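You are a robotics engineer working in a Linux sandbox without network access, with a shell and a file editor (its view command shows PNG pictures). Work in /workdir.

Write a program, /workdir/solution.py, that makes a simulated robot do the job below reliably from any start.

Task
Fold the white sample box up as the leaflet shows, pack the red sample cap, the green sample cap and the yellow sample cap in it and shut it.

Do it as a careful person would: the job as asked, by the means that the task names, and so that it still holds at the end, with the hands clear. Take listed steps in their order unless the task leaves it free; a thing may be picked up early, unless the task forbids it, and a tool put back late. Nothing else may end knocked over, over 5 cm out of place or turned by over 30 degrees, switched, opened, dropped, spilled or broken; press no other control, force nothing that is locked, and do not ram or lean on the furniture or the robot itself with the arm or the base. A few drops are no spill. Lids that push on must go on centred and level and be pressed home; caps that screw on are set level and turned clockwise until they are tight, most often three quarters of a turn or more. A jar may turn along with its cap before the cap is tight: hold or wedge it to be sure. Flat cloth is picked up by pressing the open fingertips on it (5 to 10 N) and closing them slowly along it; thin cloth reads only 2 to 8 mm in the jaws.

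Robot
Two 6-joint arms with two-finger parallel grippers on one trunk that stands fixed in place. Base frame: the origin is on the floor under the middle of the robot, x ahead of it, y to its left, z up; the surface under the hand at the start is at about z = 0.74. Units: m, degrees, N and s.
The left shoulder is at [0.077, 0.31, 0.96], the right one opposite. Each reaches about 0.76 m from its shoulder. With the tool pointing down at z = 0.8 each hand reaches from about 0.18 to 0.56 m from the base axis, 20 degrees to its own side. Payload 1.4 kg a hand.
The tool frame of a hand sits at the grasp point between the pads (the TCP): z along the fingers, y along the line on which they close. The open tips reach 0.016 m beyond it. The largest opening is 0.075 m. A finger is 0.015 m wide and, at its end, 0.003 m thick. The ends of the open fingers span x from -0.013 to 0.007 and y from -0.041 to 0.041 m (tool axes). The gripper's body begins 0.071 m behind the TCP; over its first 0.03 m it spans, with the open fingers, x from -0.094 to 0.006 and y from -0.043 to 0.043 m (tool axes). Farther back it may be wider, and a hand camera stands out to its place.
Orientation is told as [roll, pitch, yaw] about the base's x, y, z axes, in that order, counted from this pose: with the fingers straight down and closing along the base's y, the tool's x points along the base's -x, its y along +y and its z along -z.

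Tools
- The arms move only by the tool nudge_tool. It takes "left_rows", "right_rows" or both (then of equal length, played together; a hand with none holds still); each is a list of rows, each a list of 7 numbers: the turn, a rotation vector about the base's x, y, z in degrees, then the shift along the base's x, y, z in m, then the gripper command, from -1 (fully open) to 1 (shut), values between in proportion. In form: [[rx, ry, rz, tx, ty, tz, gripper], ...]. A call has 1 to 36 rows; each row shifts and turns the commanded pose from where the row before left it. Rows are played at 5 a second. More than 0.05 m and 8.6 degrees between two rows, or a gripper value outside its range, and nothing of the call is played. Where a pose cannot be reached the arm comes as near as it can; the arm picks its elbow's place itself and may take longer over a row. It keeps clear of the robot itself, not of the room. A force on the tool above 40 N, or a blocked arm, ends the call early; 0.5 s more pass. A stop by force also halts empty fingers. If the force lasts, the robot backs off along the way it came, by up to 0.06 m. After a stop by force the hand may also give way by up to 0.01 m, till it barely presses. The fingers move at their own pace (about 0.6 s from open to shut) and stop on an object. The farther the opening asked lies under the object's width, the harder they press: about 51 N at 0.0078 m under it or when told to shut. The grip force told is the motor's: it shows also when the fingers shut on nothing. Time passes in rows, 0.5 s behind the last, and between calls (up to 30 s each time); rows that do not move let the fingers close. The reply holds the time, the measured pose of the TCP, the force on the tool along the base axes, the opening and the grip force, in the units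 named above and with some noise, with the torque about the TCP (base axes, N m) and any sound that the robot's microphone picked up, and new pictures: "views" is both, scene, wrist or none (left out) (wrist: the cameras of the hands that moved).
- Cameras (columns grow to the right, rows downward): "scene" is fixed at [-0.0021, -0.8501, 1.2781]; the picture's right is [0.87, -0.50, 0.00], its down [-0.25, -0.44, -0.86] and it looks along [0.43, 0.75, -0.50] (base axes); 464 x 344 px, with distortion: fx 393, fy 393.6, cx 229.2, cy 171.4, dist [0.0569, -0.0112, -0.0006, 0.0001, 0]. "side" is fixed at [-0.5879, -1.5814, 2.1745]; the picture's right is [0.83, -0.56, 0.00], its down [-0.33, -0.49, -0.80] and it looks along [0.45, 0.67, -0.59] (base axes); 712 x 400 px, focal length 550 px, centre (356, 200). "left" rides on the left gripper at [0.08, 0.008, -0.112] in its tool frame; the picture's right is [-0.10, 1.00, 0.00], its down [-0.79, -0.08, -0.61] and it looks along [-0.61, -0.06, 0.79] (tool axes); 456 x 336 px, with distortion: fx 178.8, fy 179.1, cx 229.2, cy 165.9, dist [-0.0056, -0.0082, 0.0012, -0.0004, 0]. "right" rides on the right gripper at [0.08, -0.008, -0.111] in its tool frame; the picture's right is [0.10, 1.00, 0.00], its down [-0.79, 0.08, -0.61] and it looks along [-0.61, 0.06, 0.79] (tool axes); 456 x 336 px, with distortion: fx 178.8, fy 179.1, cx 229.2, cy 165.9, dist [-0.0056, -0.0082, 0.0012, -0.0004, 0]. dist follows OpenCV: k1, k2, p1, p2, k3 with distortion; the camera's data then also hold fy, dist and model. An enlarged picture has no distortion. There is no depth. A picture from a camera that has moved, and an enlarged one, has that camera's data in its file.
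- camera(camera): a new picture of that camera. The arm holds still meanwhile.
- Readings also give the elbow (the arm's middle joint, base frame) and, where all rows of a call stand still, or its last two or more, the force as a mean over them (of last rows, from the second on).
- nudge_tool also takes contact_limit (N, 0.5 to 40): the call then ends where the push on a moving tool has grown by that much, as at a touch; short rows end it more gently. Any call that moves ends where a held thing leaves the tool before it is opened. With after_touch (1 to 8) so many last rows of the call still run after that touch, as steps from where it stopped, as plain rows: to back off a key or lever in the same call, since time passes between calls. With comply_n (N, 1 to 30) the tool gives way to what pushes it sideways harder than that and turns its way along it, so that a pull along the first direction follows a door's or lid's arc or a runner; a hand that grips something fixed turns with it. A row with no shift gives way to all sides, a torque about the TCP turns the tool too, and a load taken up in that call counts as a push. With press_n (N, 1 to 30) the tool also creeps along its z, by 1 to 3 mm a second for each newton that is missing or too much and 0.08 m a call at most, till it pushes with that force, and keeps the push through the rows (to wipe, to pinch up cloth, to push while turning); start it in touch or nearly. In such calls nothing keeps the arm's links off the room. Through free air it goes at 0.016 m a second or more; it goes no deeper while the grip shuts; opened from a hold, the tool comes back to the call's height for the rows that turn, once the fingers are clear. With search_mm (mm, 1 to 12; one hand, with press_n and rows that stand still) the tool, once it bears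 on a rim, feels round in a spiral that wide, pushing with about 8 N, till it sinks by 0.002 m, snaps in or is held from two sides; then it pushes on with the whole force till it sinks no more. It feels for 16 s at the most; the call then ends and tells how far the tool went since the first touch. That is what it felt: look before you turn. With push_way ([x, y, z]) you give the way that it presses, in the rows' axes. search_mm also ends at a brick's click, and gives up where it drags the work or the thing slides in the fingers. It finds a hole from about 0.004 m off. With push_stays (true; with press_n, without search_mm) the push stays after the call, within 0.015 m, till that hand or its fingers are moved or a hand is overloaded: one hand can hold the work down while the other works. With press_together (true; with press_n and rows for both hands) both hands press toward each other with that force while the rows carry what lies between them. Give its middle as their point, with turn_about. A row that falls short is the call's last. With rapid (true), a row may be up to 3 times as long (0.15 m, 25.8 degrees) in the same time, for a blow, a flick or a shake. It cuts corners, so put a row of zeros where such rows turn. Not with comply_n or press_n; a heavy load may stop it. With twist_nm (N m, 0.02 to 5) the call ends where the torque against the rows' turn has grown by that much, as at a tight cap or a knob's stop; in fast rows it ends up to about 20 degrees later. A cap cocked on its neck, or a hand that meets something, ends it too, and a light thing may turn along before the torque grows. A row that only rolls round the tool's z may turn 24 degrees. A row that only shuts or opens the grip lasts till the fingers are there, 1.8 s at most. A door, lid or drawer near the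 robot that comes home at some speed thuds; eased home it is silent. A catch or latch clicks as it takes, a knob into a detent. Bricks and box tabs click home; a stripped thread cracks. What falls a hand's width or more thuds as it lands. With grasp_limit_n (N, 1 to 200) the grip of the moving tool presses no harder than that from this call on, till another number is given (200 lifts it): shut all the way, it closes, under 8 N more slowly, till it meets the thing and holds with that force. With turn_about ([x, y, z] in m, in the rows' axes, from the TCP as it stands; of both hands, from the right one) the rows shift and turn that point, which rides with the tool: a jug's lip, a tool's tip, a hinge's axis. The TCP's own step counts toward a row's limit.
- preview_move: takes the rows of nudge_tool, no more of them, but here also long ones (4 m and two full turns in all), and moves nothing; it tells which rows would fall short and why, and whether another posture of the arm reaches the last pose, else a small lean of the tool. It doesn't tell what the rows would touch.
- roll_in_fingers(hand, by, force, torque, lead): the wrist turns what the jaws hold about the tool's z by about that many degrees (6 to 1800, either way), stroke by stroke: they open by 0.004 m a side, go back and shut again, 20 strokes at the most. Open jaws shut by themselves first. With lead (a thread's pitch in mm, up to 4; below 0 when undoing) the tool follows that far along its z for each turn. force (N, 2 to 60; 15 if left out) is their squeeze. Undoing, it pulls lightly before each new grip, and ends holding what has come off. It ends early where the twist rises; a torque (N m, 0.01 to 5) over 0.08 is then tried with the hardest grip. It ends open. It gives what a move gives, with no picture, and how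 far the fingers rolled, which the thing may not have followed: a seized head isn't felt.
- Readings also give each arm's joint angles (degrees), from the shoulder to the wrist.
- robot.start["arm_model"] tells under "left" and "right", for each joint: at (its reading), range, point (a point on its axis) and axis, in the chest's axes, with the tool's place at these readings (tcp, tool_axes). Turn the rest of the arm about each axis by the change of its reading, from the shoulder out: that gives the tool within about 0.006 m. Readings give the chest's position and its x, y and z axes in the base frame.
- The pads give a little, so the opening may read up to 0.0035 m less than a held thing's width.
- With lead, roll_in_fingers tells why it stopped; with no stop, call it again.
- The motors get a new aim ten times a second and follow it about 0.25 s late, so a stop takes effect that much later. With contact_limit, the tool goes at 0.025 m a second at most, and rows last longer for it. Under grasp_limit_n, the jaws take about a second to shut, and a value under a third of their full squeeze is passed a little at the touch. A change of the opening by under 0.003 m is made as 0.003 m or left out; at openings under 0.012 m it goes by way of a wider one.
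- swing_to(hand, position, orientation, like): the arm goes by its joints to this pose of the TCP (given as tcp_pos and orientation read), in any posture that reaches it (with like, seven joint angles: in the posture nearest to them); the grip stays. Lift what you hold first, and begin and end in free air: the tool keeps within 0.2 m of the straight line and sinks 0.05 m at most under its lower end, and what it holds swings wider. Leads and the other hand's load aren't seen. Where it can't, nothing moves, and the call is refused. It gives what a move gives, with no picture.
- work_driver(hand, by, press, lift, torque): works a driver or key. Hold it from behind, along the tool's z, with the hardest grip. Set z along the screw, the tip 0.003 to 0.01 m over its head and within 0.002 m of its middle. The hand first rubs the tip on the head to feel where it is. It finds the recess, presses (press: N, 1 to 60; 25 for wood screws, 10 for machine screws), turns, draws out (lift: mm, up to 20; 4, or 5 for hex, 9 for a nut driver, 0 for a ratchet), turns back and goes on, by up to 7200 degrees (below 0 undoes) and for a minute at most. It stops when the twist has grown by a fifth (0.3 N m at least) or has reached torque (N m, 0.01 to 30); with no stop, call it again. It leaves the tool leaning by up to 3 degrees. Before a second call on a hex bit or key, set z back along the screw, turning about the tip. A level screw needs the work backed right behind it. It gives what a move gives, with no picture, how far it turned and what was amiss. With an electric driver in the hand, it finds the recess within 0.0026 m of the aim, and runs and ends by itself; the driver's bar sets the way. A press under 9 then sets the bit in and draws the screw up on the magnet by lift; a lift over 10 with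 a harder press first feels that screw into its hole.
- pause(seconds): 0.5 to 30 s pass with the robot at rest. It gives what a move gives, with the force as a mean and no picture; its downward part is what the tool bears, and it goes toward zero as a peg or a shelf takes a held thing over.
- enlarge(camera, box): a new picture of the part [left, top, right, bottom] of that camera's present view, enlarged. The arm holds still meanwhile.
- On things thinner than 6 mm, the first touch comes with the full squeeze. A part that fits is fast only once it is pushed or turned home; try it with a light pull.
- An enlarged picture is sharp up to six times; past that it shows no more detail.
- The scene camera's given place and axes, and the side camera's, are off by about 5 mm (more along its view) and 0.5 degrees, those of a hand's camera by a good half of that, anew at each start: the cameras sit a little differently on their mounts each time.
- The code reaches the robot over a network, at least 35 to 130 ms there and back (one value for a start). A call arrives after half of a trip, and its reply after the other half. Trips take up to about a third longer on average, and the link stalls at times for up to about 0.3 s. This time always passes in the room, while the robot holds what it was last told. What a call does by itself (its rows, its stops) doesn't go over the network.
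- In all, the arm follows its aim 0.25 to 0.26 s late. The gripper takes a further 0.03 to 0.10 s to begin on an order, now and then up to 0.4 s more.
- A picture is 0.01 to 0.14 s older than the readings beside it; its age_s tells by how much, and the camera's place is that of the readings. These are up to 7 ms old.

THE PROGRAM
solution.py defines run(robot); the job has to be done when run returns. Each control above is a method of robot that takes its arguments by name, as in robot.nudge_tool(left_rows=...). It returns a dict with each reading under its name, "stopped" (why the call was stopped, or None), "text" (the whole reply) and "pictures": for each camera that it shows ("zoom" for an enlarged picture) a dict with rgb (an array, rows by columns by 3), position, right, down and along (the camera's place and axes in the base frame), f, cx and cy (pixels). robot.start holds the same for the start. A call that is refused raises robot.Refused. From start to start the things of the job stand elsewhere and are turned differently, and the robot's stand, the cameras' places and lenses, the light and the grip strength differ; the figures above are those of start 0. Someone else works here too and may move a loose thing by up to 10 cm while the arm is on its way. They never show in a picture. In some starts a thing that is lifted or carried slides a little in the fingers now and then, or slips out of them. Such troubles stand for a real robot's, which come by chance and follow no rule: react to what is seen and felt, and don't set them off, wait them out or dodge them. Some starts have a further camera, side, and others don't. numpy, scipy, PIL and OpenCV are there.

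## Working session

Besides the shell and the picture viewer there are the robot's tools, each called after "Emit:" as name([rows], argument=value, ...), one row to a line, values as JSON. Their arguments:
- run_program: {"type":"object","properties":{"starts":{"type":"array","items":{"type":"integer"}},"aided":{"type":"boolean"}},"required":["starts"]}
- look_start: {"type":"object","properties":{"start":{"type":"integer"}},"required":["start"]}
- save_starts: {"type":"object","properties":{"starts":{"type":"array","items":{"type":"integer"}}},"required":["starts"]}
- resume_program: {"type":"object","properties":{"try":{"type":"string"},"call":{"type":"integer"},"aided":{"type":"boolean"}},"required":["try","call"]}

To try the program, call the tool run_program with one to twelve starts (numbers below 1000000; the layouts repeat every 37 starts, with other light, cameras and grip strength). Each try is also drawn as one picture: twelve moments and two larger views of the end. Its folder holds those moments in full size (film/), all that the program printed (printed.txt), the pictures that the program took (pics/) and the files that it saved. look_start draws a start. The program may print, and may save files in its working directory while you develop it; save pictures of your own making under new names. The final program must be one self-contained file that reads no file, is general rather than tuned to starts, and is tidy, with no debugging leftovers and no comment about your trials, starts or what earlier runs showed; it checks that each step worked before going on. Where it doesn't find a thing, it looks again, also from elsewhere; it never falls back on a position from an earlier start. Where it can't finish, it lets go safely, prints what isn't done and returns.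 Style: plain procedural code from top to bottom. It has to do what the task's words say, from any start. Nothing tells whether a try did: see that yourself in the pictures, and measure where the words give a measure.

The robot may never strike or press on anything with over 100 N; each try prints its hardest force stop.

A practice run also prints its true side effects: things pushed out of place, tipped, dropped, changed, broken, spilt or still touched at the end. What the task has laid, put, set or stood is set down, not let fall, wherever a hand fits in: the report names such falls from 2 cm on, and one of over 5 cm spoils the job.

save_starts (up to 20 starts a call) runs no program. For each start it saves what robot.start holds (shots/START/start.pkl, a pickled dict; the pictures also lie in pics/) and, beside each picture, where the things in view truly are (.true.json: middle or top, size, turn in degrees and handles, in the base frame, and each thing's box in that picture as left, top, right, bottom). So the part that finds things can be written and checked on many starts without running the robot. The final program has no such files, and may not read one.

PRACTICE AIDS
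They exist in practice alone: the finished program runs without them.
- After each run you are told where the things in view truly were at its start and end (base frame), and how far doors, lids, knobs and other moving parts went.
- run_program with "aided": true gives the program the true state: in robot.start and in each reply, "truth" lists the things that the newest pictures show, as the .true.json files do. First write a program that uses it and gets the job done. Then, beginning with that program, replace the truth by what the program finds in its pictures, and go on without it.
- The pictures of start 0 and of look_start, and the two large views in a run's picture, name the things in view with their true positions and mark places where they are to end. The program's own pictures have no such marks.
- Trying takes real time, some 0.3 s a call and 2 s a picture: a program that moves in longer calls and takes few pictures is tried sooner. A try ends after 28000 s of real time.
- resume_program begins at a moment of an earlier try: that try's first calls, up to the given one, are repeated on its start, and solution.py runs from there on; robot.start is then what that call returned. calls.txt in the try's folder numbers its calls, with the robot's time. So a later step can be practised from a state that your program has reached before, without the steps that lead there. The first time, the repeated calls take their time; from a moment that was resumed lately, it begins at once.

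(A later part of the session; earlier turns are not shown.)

Emit:
run_program(starts=[0], aided=true)

```text
start 0: the program ran to its end; ended at 1 s after 8 calls; force stops 0; side effects: none; picture: runs/003_start0/film.png
truly, at the start (base frame, m): white sample box middle [0.533, -0.187, 0.741], turned 173.0 degrees; red sample cap middle [0.353, 0.183, 0.753], turned 56.0 degrees; white sample box inside top [0.533, -0.189, 0.743], turned 173.0 degrees; green sample cap middle [0.356, 0.006, 0.753], turned -33.0 degrees; yellow sample cap middle [0.591, 0.193, 0.753], turned -134.0 degrees; white sample box right side middle [0.422, -0.173, 0.741], turned to 0.0 degrees (shut 90.0, open 0.0); white paste jar middle [0.335, 0.465, 0.759], turned -90.0 degrees; white sample box right back ear middle [0.407, -0.289, 0.741], turned to 0.0 degrees (shut 90.0, open 0.0); purple paste jar middle [0.335, 0.295, 0.759], turned -90.0 degrees; white sample box right front ear middle [0.438, -0.056, 0.741], turned to -0.0 degrees (shut 90.0, open 0.0); white sample box back wall middle [0.518, -0.304, 0.741], turned to -0.0 degrees (shut 90.0, open 0.0); white sample box right lid wing middle [0.402, -0.405, 0.741], turned to 0.0 degrees (shut 90.0, open 0.0); white sample box front wall middle [0.549, -0.071, 0.741], turned to -0.0 degrees (shut 90.0, open 0.0); white sample box lid middle [0.504, -0.415, 0.741], turned to 0.0 degrees (shut 90.0, open 0.0); white sample box wall top middle [0.552, -0.042, 0.741], turned to -0.0 degrees (shut 90.0, open 0.0); white sample box inner wall middle [0.556, -0.014, 0.741], turned to 0.0 degrees (shut 90.0, open 0.0)
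truly, at the end (base frame, m): white sample box middle [0.533, -0.187, 0.741], turned 173.0 degrees; red sample cap middle [0.353, 0.183, 0.753], turned 56.0 degrees; white sample box inside top [0.533, -0.189, 0.743], turned 173.0 degrees; green sample cap middle [0.356, 0.006, 0.753], turned -33.0 degrees; yellow sample cap middle [0.591, 0.193, 0.753], turned -134.0 degrees; white sample box right side middle [0.422, -0.173, 0.741], turned to 0.0 degrees (shut 90.0, open 0.0); white paste jar middle [0.335, 0.465, 0.759], turned -90.0 degrees; white sample box right back ear middle [0.407, -0.289, 0.741], turned to 0.0 degrees (shut 90.0, open 0.0); purple paste jar middle [0.335, 0.295, 0.759], turned -90.0 degrees; white sample box right front ear middle [0.438, -0.056, 0.741], turned to -0.0 degrees (shut 90.0, open 0.0); white sample box back wall middle [0.518, -0.304, 0.741], turned to -0.0 degrees (shut 90.0, open 0.0); white sample box right lid wing middle [0.402, -0.405, 0.741], turned to 0.0 degrees (shut 90.0, open 0.0); white sample box front wall middle [0.549, -0.071, 0.741], turned to -0.0 degrees (shut 90.0, open 0.0); white sample box lid middle [0.504, -0.415, 0.741], turned to 0.0 degrees (shut 90.0, open 0.0); white sample box wall top middle [0.552, -0.042, 0.741], turned to -0.0 degrees (shut 90.0, open 0.0); white sample box inner wall middle [0.556, -0.014, 0.741], turned to 0.0 degrees (shut 90.0, open 0.0)
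truly, parts that move: white sample box right side turns from 90 (shut) to 0 (open) degrees: 0 at the start, 0 to 0 on the way, 0 at the end; white sample box right back ear turns from 90 (shut) to 0 (open) degrees: 0 at the start, 0 to 0 on the way, 0 at the end; white sample box right front ear turns from 90 (shut) to 0 (open) degrees: -0 at the start, -0 to -0 on the way, -0 at the end; white sample box back wall turns from 90 (shut) to 0 (open) degrees: -0 at the start, -0 to -0 on the way, -0 at the end; white sample box right lid wing turns from 90 (shut) to 0 (open) degrees: 0 at the start, 0 to 0 on the way, 0 at the end; white sample box front wall turns from 90 (shut) to 0 (open) degrees: -0 at the start, -0 to -0 on the way, -0 at the end; white sample box lid turns from 90 (shut) to 0 (open) degrees: 0 at the start, 0 to 0 on the way, 0 at the end; white sample box wall top turns from 90 (shut) to 0 (open) degrees: -0 at the start, -0 to -0 on the way, -0 at the end
2.00 times; it has an f, cx and cy of its own {'position': array([-0.0021, -0.8501,  1.2781]), 'right': array([ 0.8665, -0.4991,  0.    ]), 'down': array([-0.2517, -0.437 , -0.8635]), 'along': array([ 0.431 ,  0.7483, -0.5043]), 'f': 787.8, 'cx': -1.8, 'cy': 260.7, 'age_s': 0.052, 'rgb': (348, 464, 3)}
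3.90 times; it has an f, cx and cy of its own {'position': array([-0.0021, -0.8501,  1.2781]), 'right': array([ 0.8665, -0.4991,  0.    ]), 'down': array([-0.2517, -0.437 , -0.8635]), 'along': array([ 0.431 ,  0.7483, -0.5043]), 'f': 1532.7, 'cx': -215.7, 'cy': 488.2, 'age_s': 0.045, 'rgb': (348, 464, 3)}
3.91 times; it has an f, cx and cy of its own {'position': array([-0.0021, -0.8501,  1.2781]), 'right': array([ 0.8665, -0.4991,  0.    ]), 'down': array([-0.2517, -0.437 , -0.8635]), 'along': array([ 0.431 ,  0.7483, -0.5043]), 'f': 1536.9, 'cx': -444.8, 'cy': 448.8, 'age_s': 0.048, 'rgb': (348, 464, 3)}
3.88 times; it has an f, cx and cy of its own {'position': array([-0.0021, -0.8501,  1.2781]), 'right': array([ 0.8665, -0.4991,  0.    ]), 'down': array([-0.2517, -0.437 , -0.8635]), 'along': array([ 0.431 ,  0.7483, -0.5043]), 'f': 1525.8, 'cx': -214.3, 'cy': 256.5, 'age_s': 0.052, 'rgb': (348, 464, 3)}
3.90 times; it has an f, cx and cy of its own {'position': array([-0.0021, -0.8501,  1.2781]), 'right': array([ 0.8665, -0.4991,  0.    ]), 'down': array([-0.2517, -0.437 , -0.8635]), 'along': array([ 0.431 ,  0.7483, -0.5043]), 'f': 1534.1, 'cx': -443.1, 'cy': 217.8, 'age_s': 0.035, 'rgb': (348, 464, 3)}
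2.00 times; it has an f, cx and cy of its own {'position': array([-0.0021, -0.8501,  1.2781]), 'right': array([ 0.8665, -0.4991,  0.    ]), 'down': array([-0.2517, -0.437 , -0.8635]), 'along': array([ 0.431 ,  0.7483, -0.5043]), 'f': 787.0, 'cx': 63.0, 'cy': 72.6, 'age_s': 0.048, 'rgb': (348, 464, 3)}
3.88 times; it has an f, cx and cy of its own {'position': array([-0.0021, -0.8501,  1.2781]), 'right': array([ 0.8665, -0.4991,  0.    ]), 'down': array([-0.2517, -0.437 , -0.8635]), 'along': array([ 0.431 ,  0.7483, -0.5043]), 'f': 1524.4, 'cx': 103.3, 'cy': 121.3, 'age_s': 0.032, 'rgb': (348, 464, 3)}
2.77 times; it has an f, cx and cy of its own {'position': array([-0.0021, -0.8501,  1.2781]), 'right': array([ 0.8665, -0.4991,  0.    ]), 'down': array([-0.2517, -0.437 , -0.8635]), 'along': array([ 0.431 ,  0.7483, -0.5043]), 'f': 1087.2, 'cx': -57.2, 'cy': -41.7, 'age_s': 0.035, 'rgb': (348, 464, 3)}
```

```bash
cd /workdir; ls runs/003_start0 runs/003_start0/pics; python3 -c "
from PIL import Image
import glob
fs=sorted(glob.glob('runs/003_start0/pics/*zoom*.png'))
print(fs)
ims=[Image.open(f) for f in fs]
W=Image.new('RGB',(464*2*2,348*2*2))
for i,im in enumerate(ims[1:5]): W.paste(im.resize((928,696),Image.LANCZOS),((i%2)*928,(i//2)*696))
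W.save('pics/leaf.png')
W=Image.new('RGB',(464*2*2,348*2*2))
for i,im in enumerate([ims[0]]+ims[5:8]): W.paste(im.resize((928,696),Image.LANCZOS),((i%2)*928,(i//2)*696))
W.save('pics/blank.png')
"
```

```text
runs/003_start0:
calls.txt
film
film.png
pics
printed.txt
solution.py

runs/003_start0/pics:
000_left.json
000_left.png
000_right.json
000_right.png
000_scene.json
000_scene.png
000_side.json
000_side.png
001_zoom.json
001_zoom.png
002_zoom.json
002_zoom.png
003_zoom.json
003_zoom.png
004_zoom.json
004_zoom.png
005_zoom.json
005_zoom.png
006_zoom.json
006_zoom.png
007_zoom.json
007_zoom.png
008_zoom.json
008_zoom.png
['runs/003_start0/pics/001_zoom.png', 'runs/003_start0/pics/002_zoom.png', 'runs/003_start0/pics/003_zoom.png', 'runs/003_start0/pics/004_zoom.png', 'runs/003_start0/pics/005_zoom.png', 'runs/003_start0/pics/006_zoom.png', 'runs/003_start0/pics/007_zoom.png', 'runs/003_start0/pics/008_zoom.png']
```

View /workdir/pics/leaf.png

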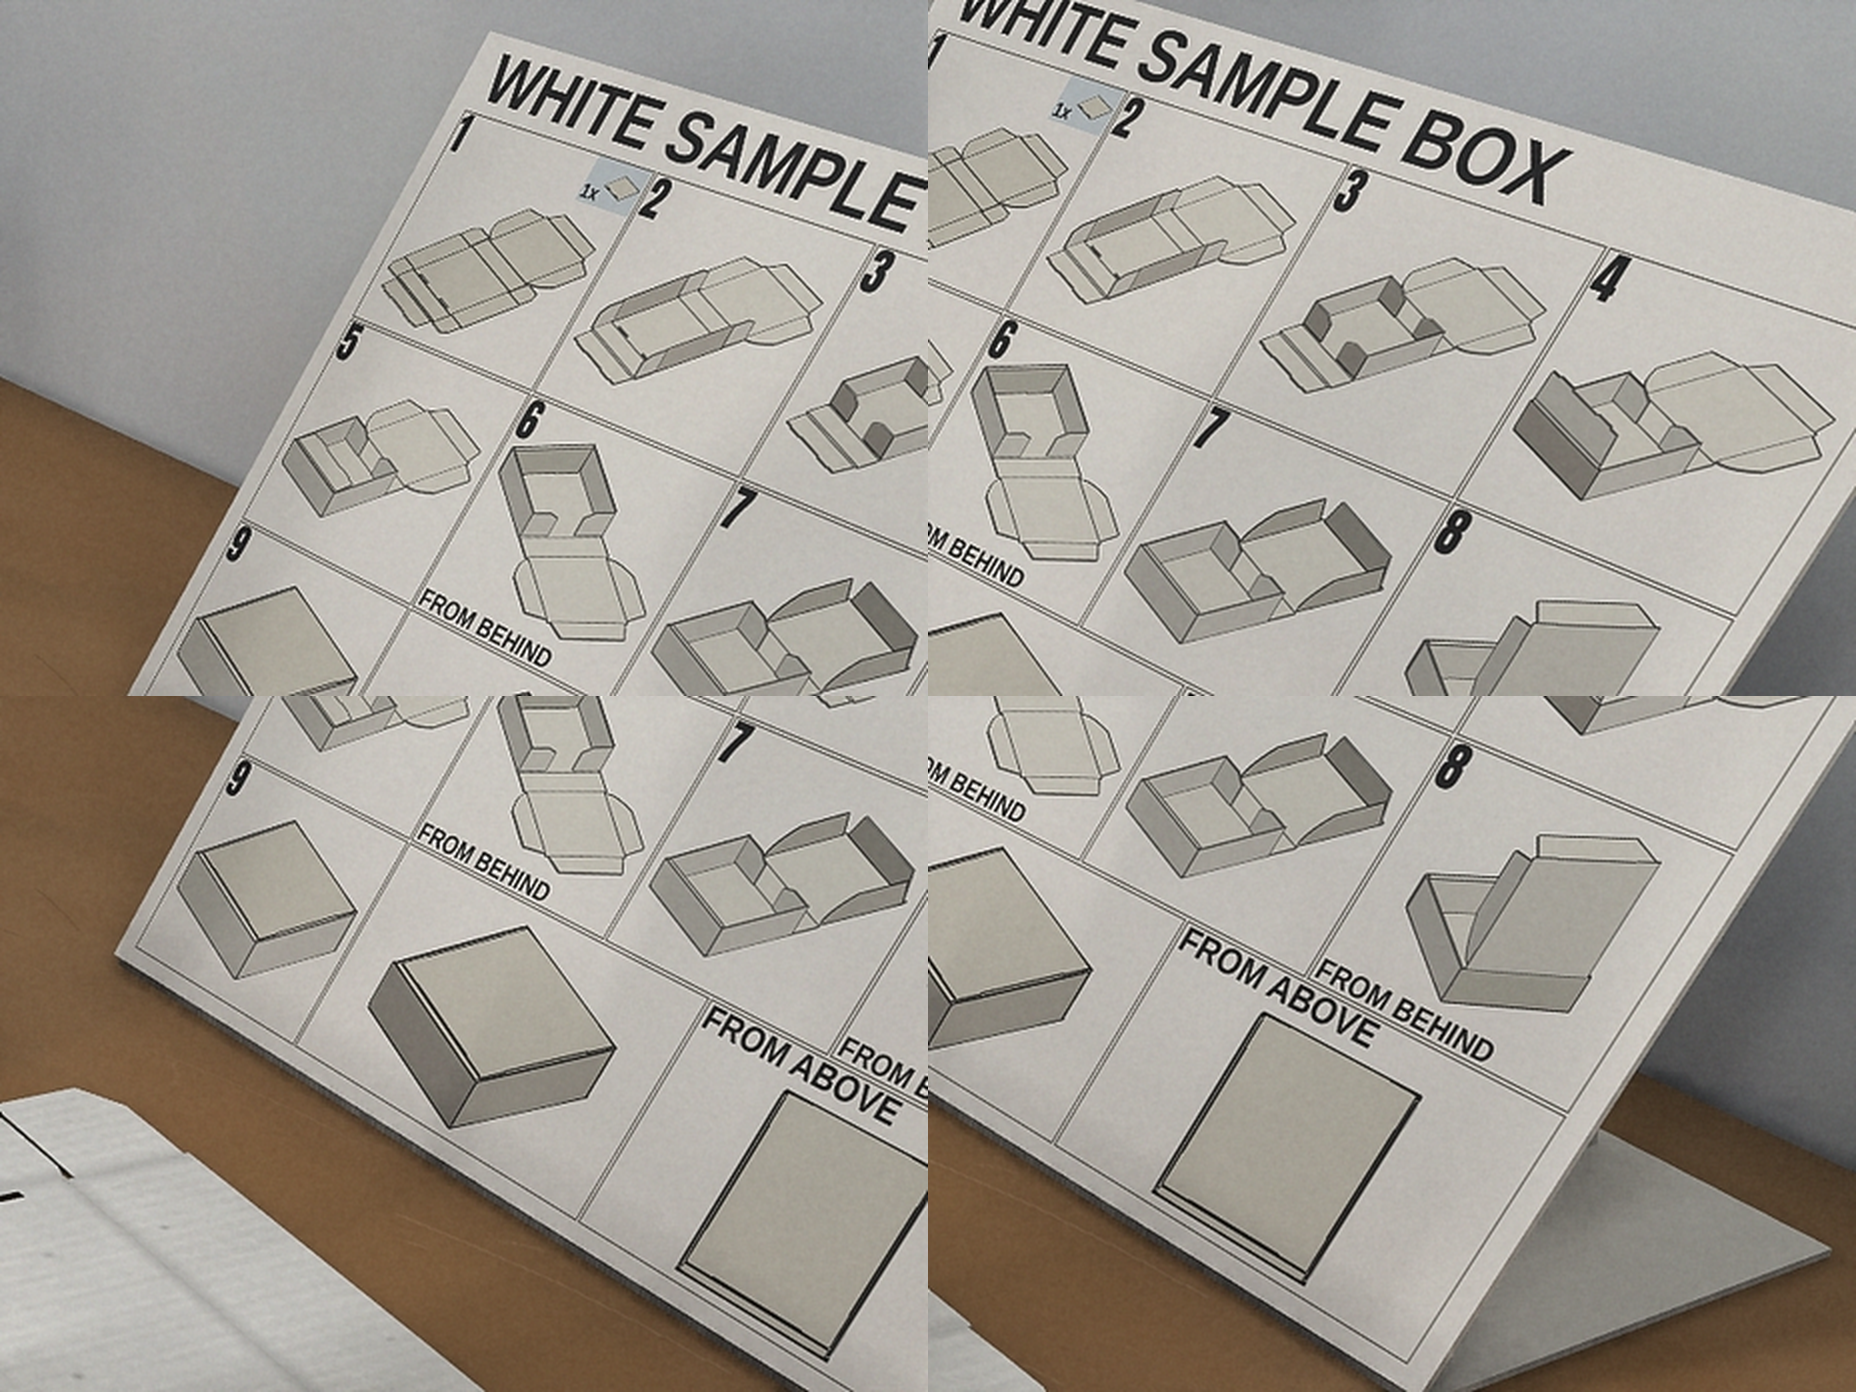

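View /workdir/pics/blank.png

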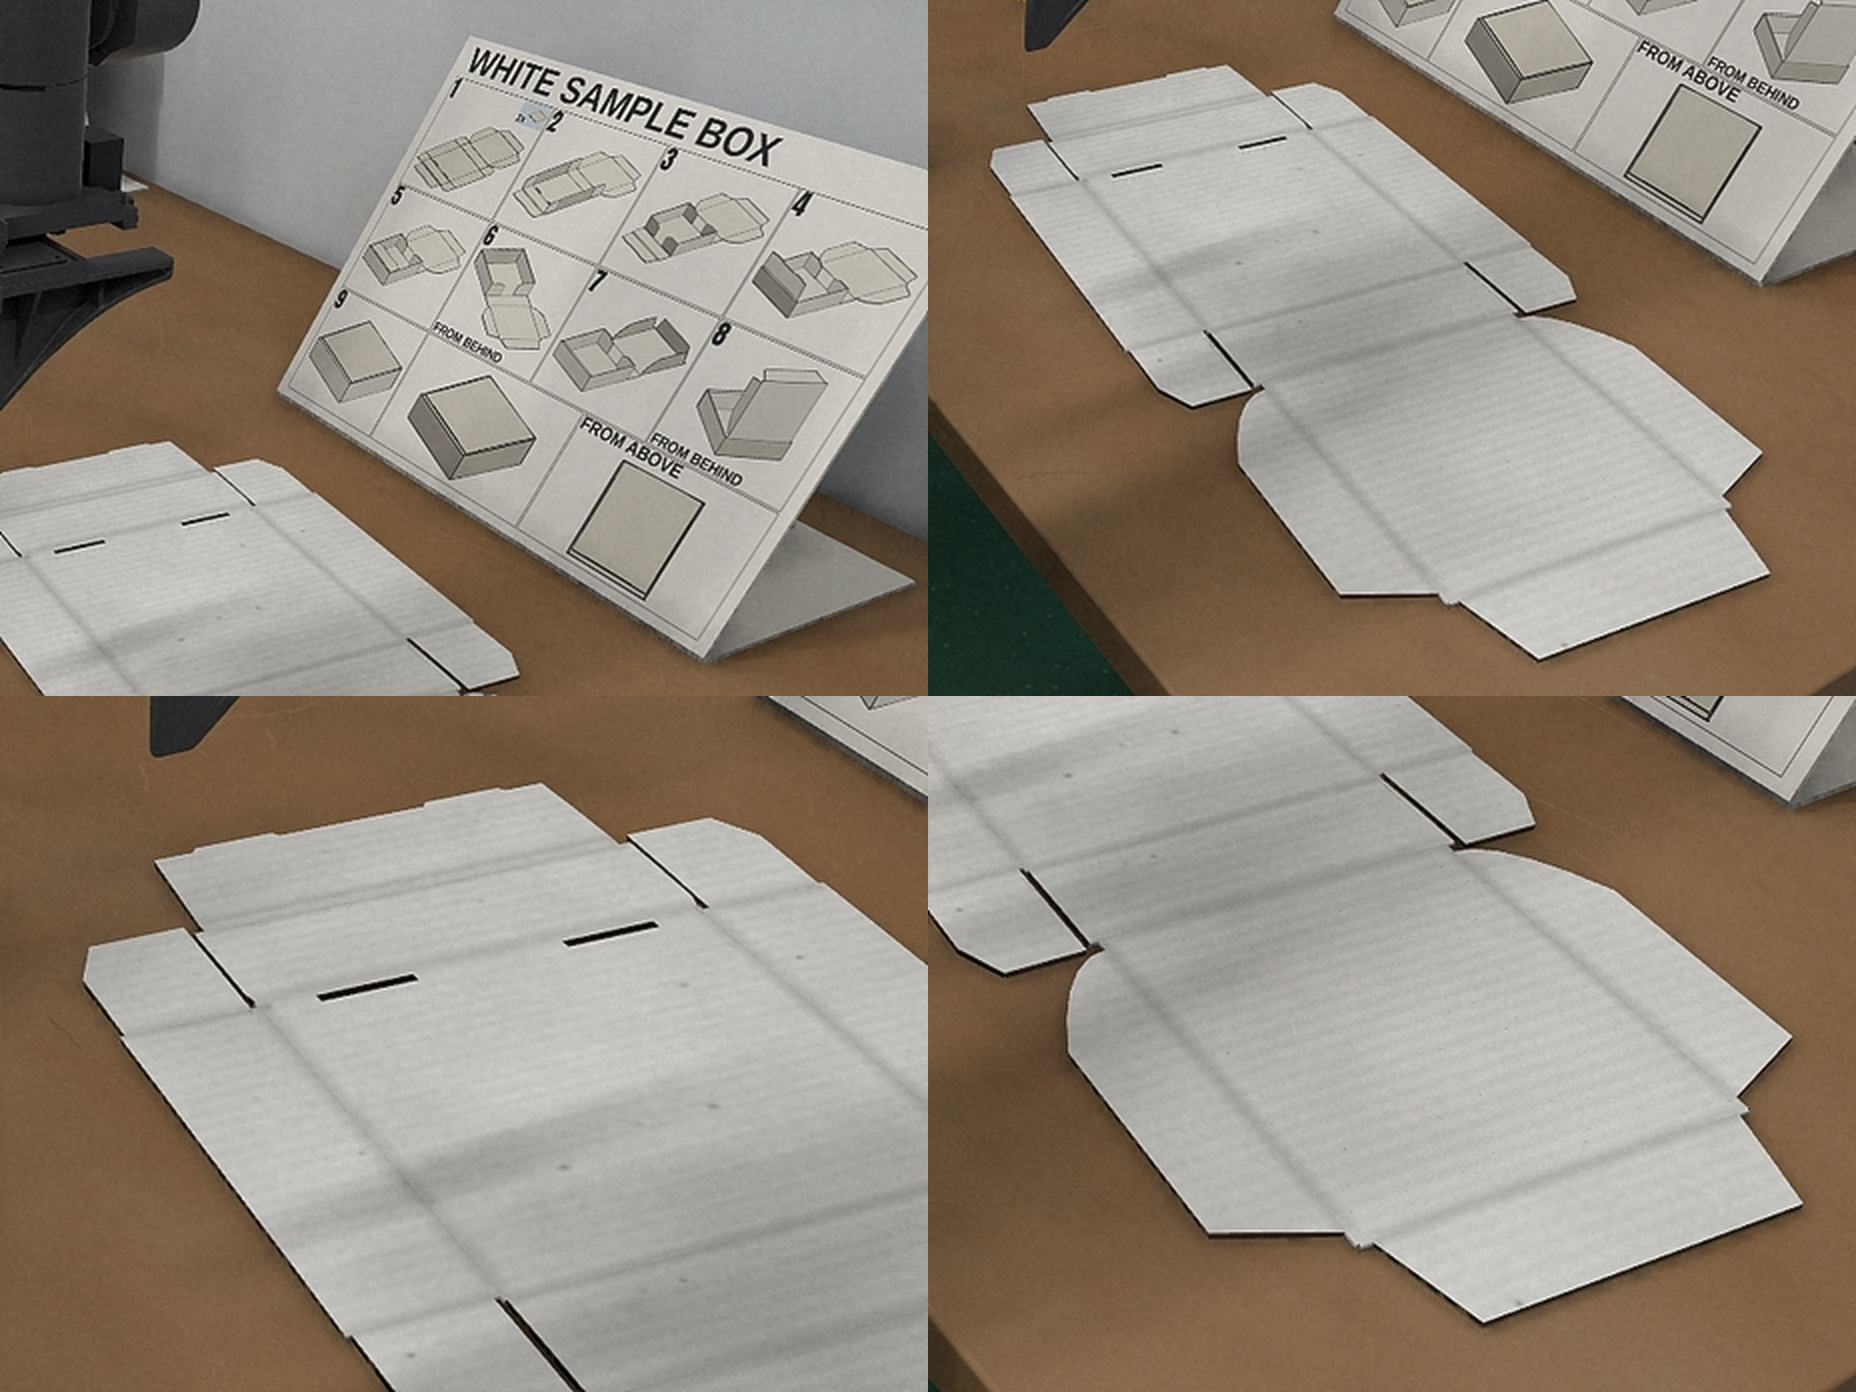

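```bash
cd /workdir; python3 -c "
from PIL import Image,ImageDraw
for k in range(2):
    W=Image.new('RGB',(464*4,344*5))
    for i in range(20):
        s=k*20+i
        if s>36: break
        im=Image.open(f'shots/{s}/pics/000_scene.png').convert('RGB'); ImageDraw.Draw(im).text((5,5),str(s),fill=(255,255,0))
        W.paste(im.resize((464,344)),((i%4)*464,(i//4)*344))
    W.save(f'pics/all{k}.png')
"
```

```text
(no output)
```

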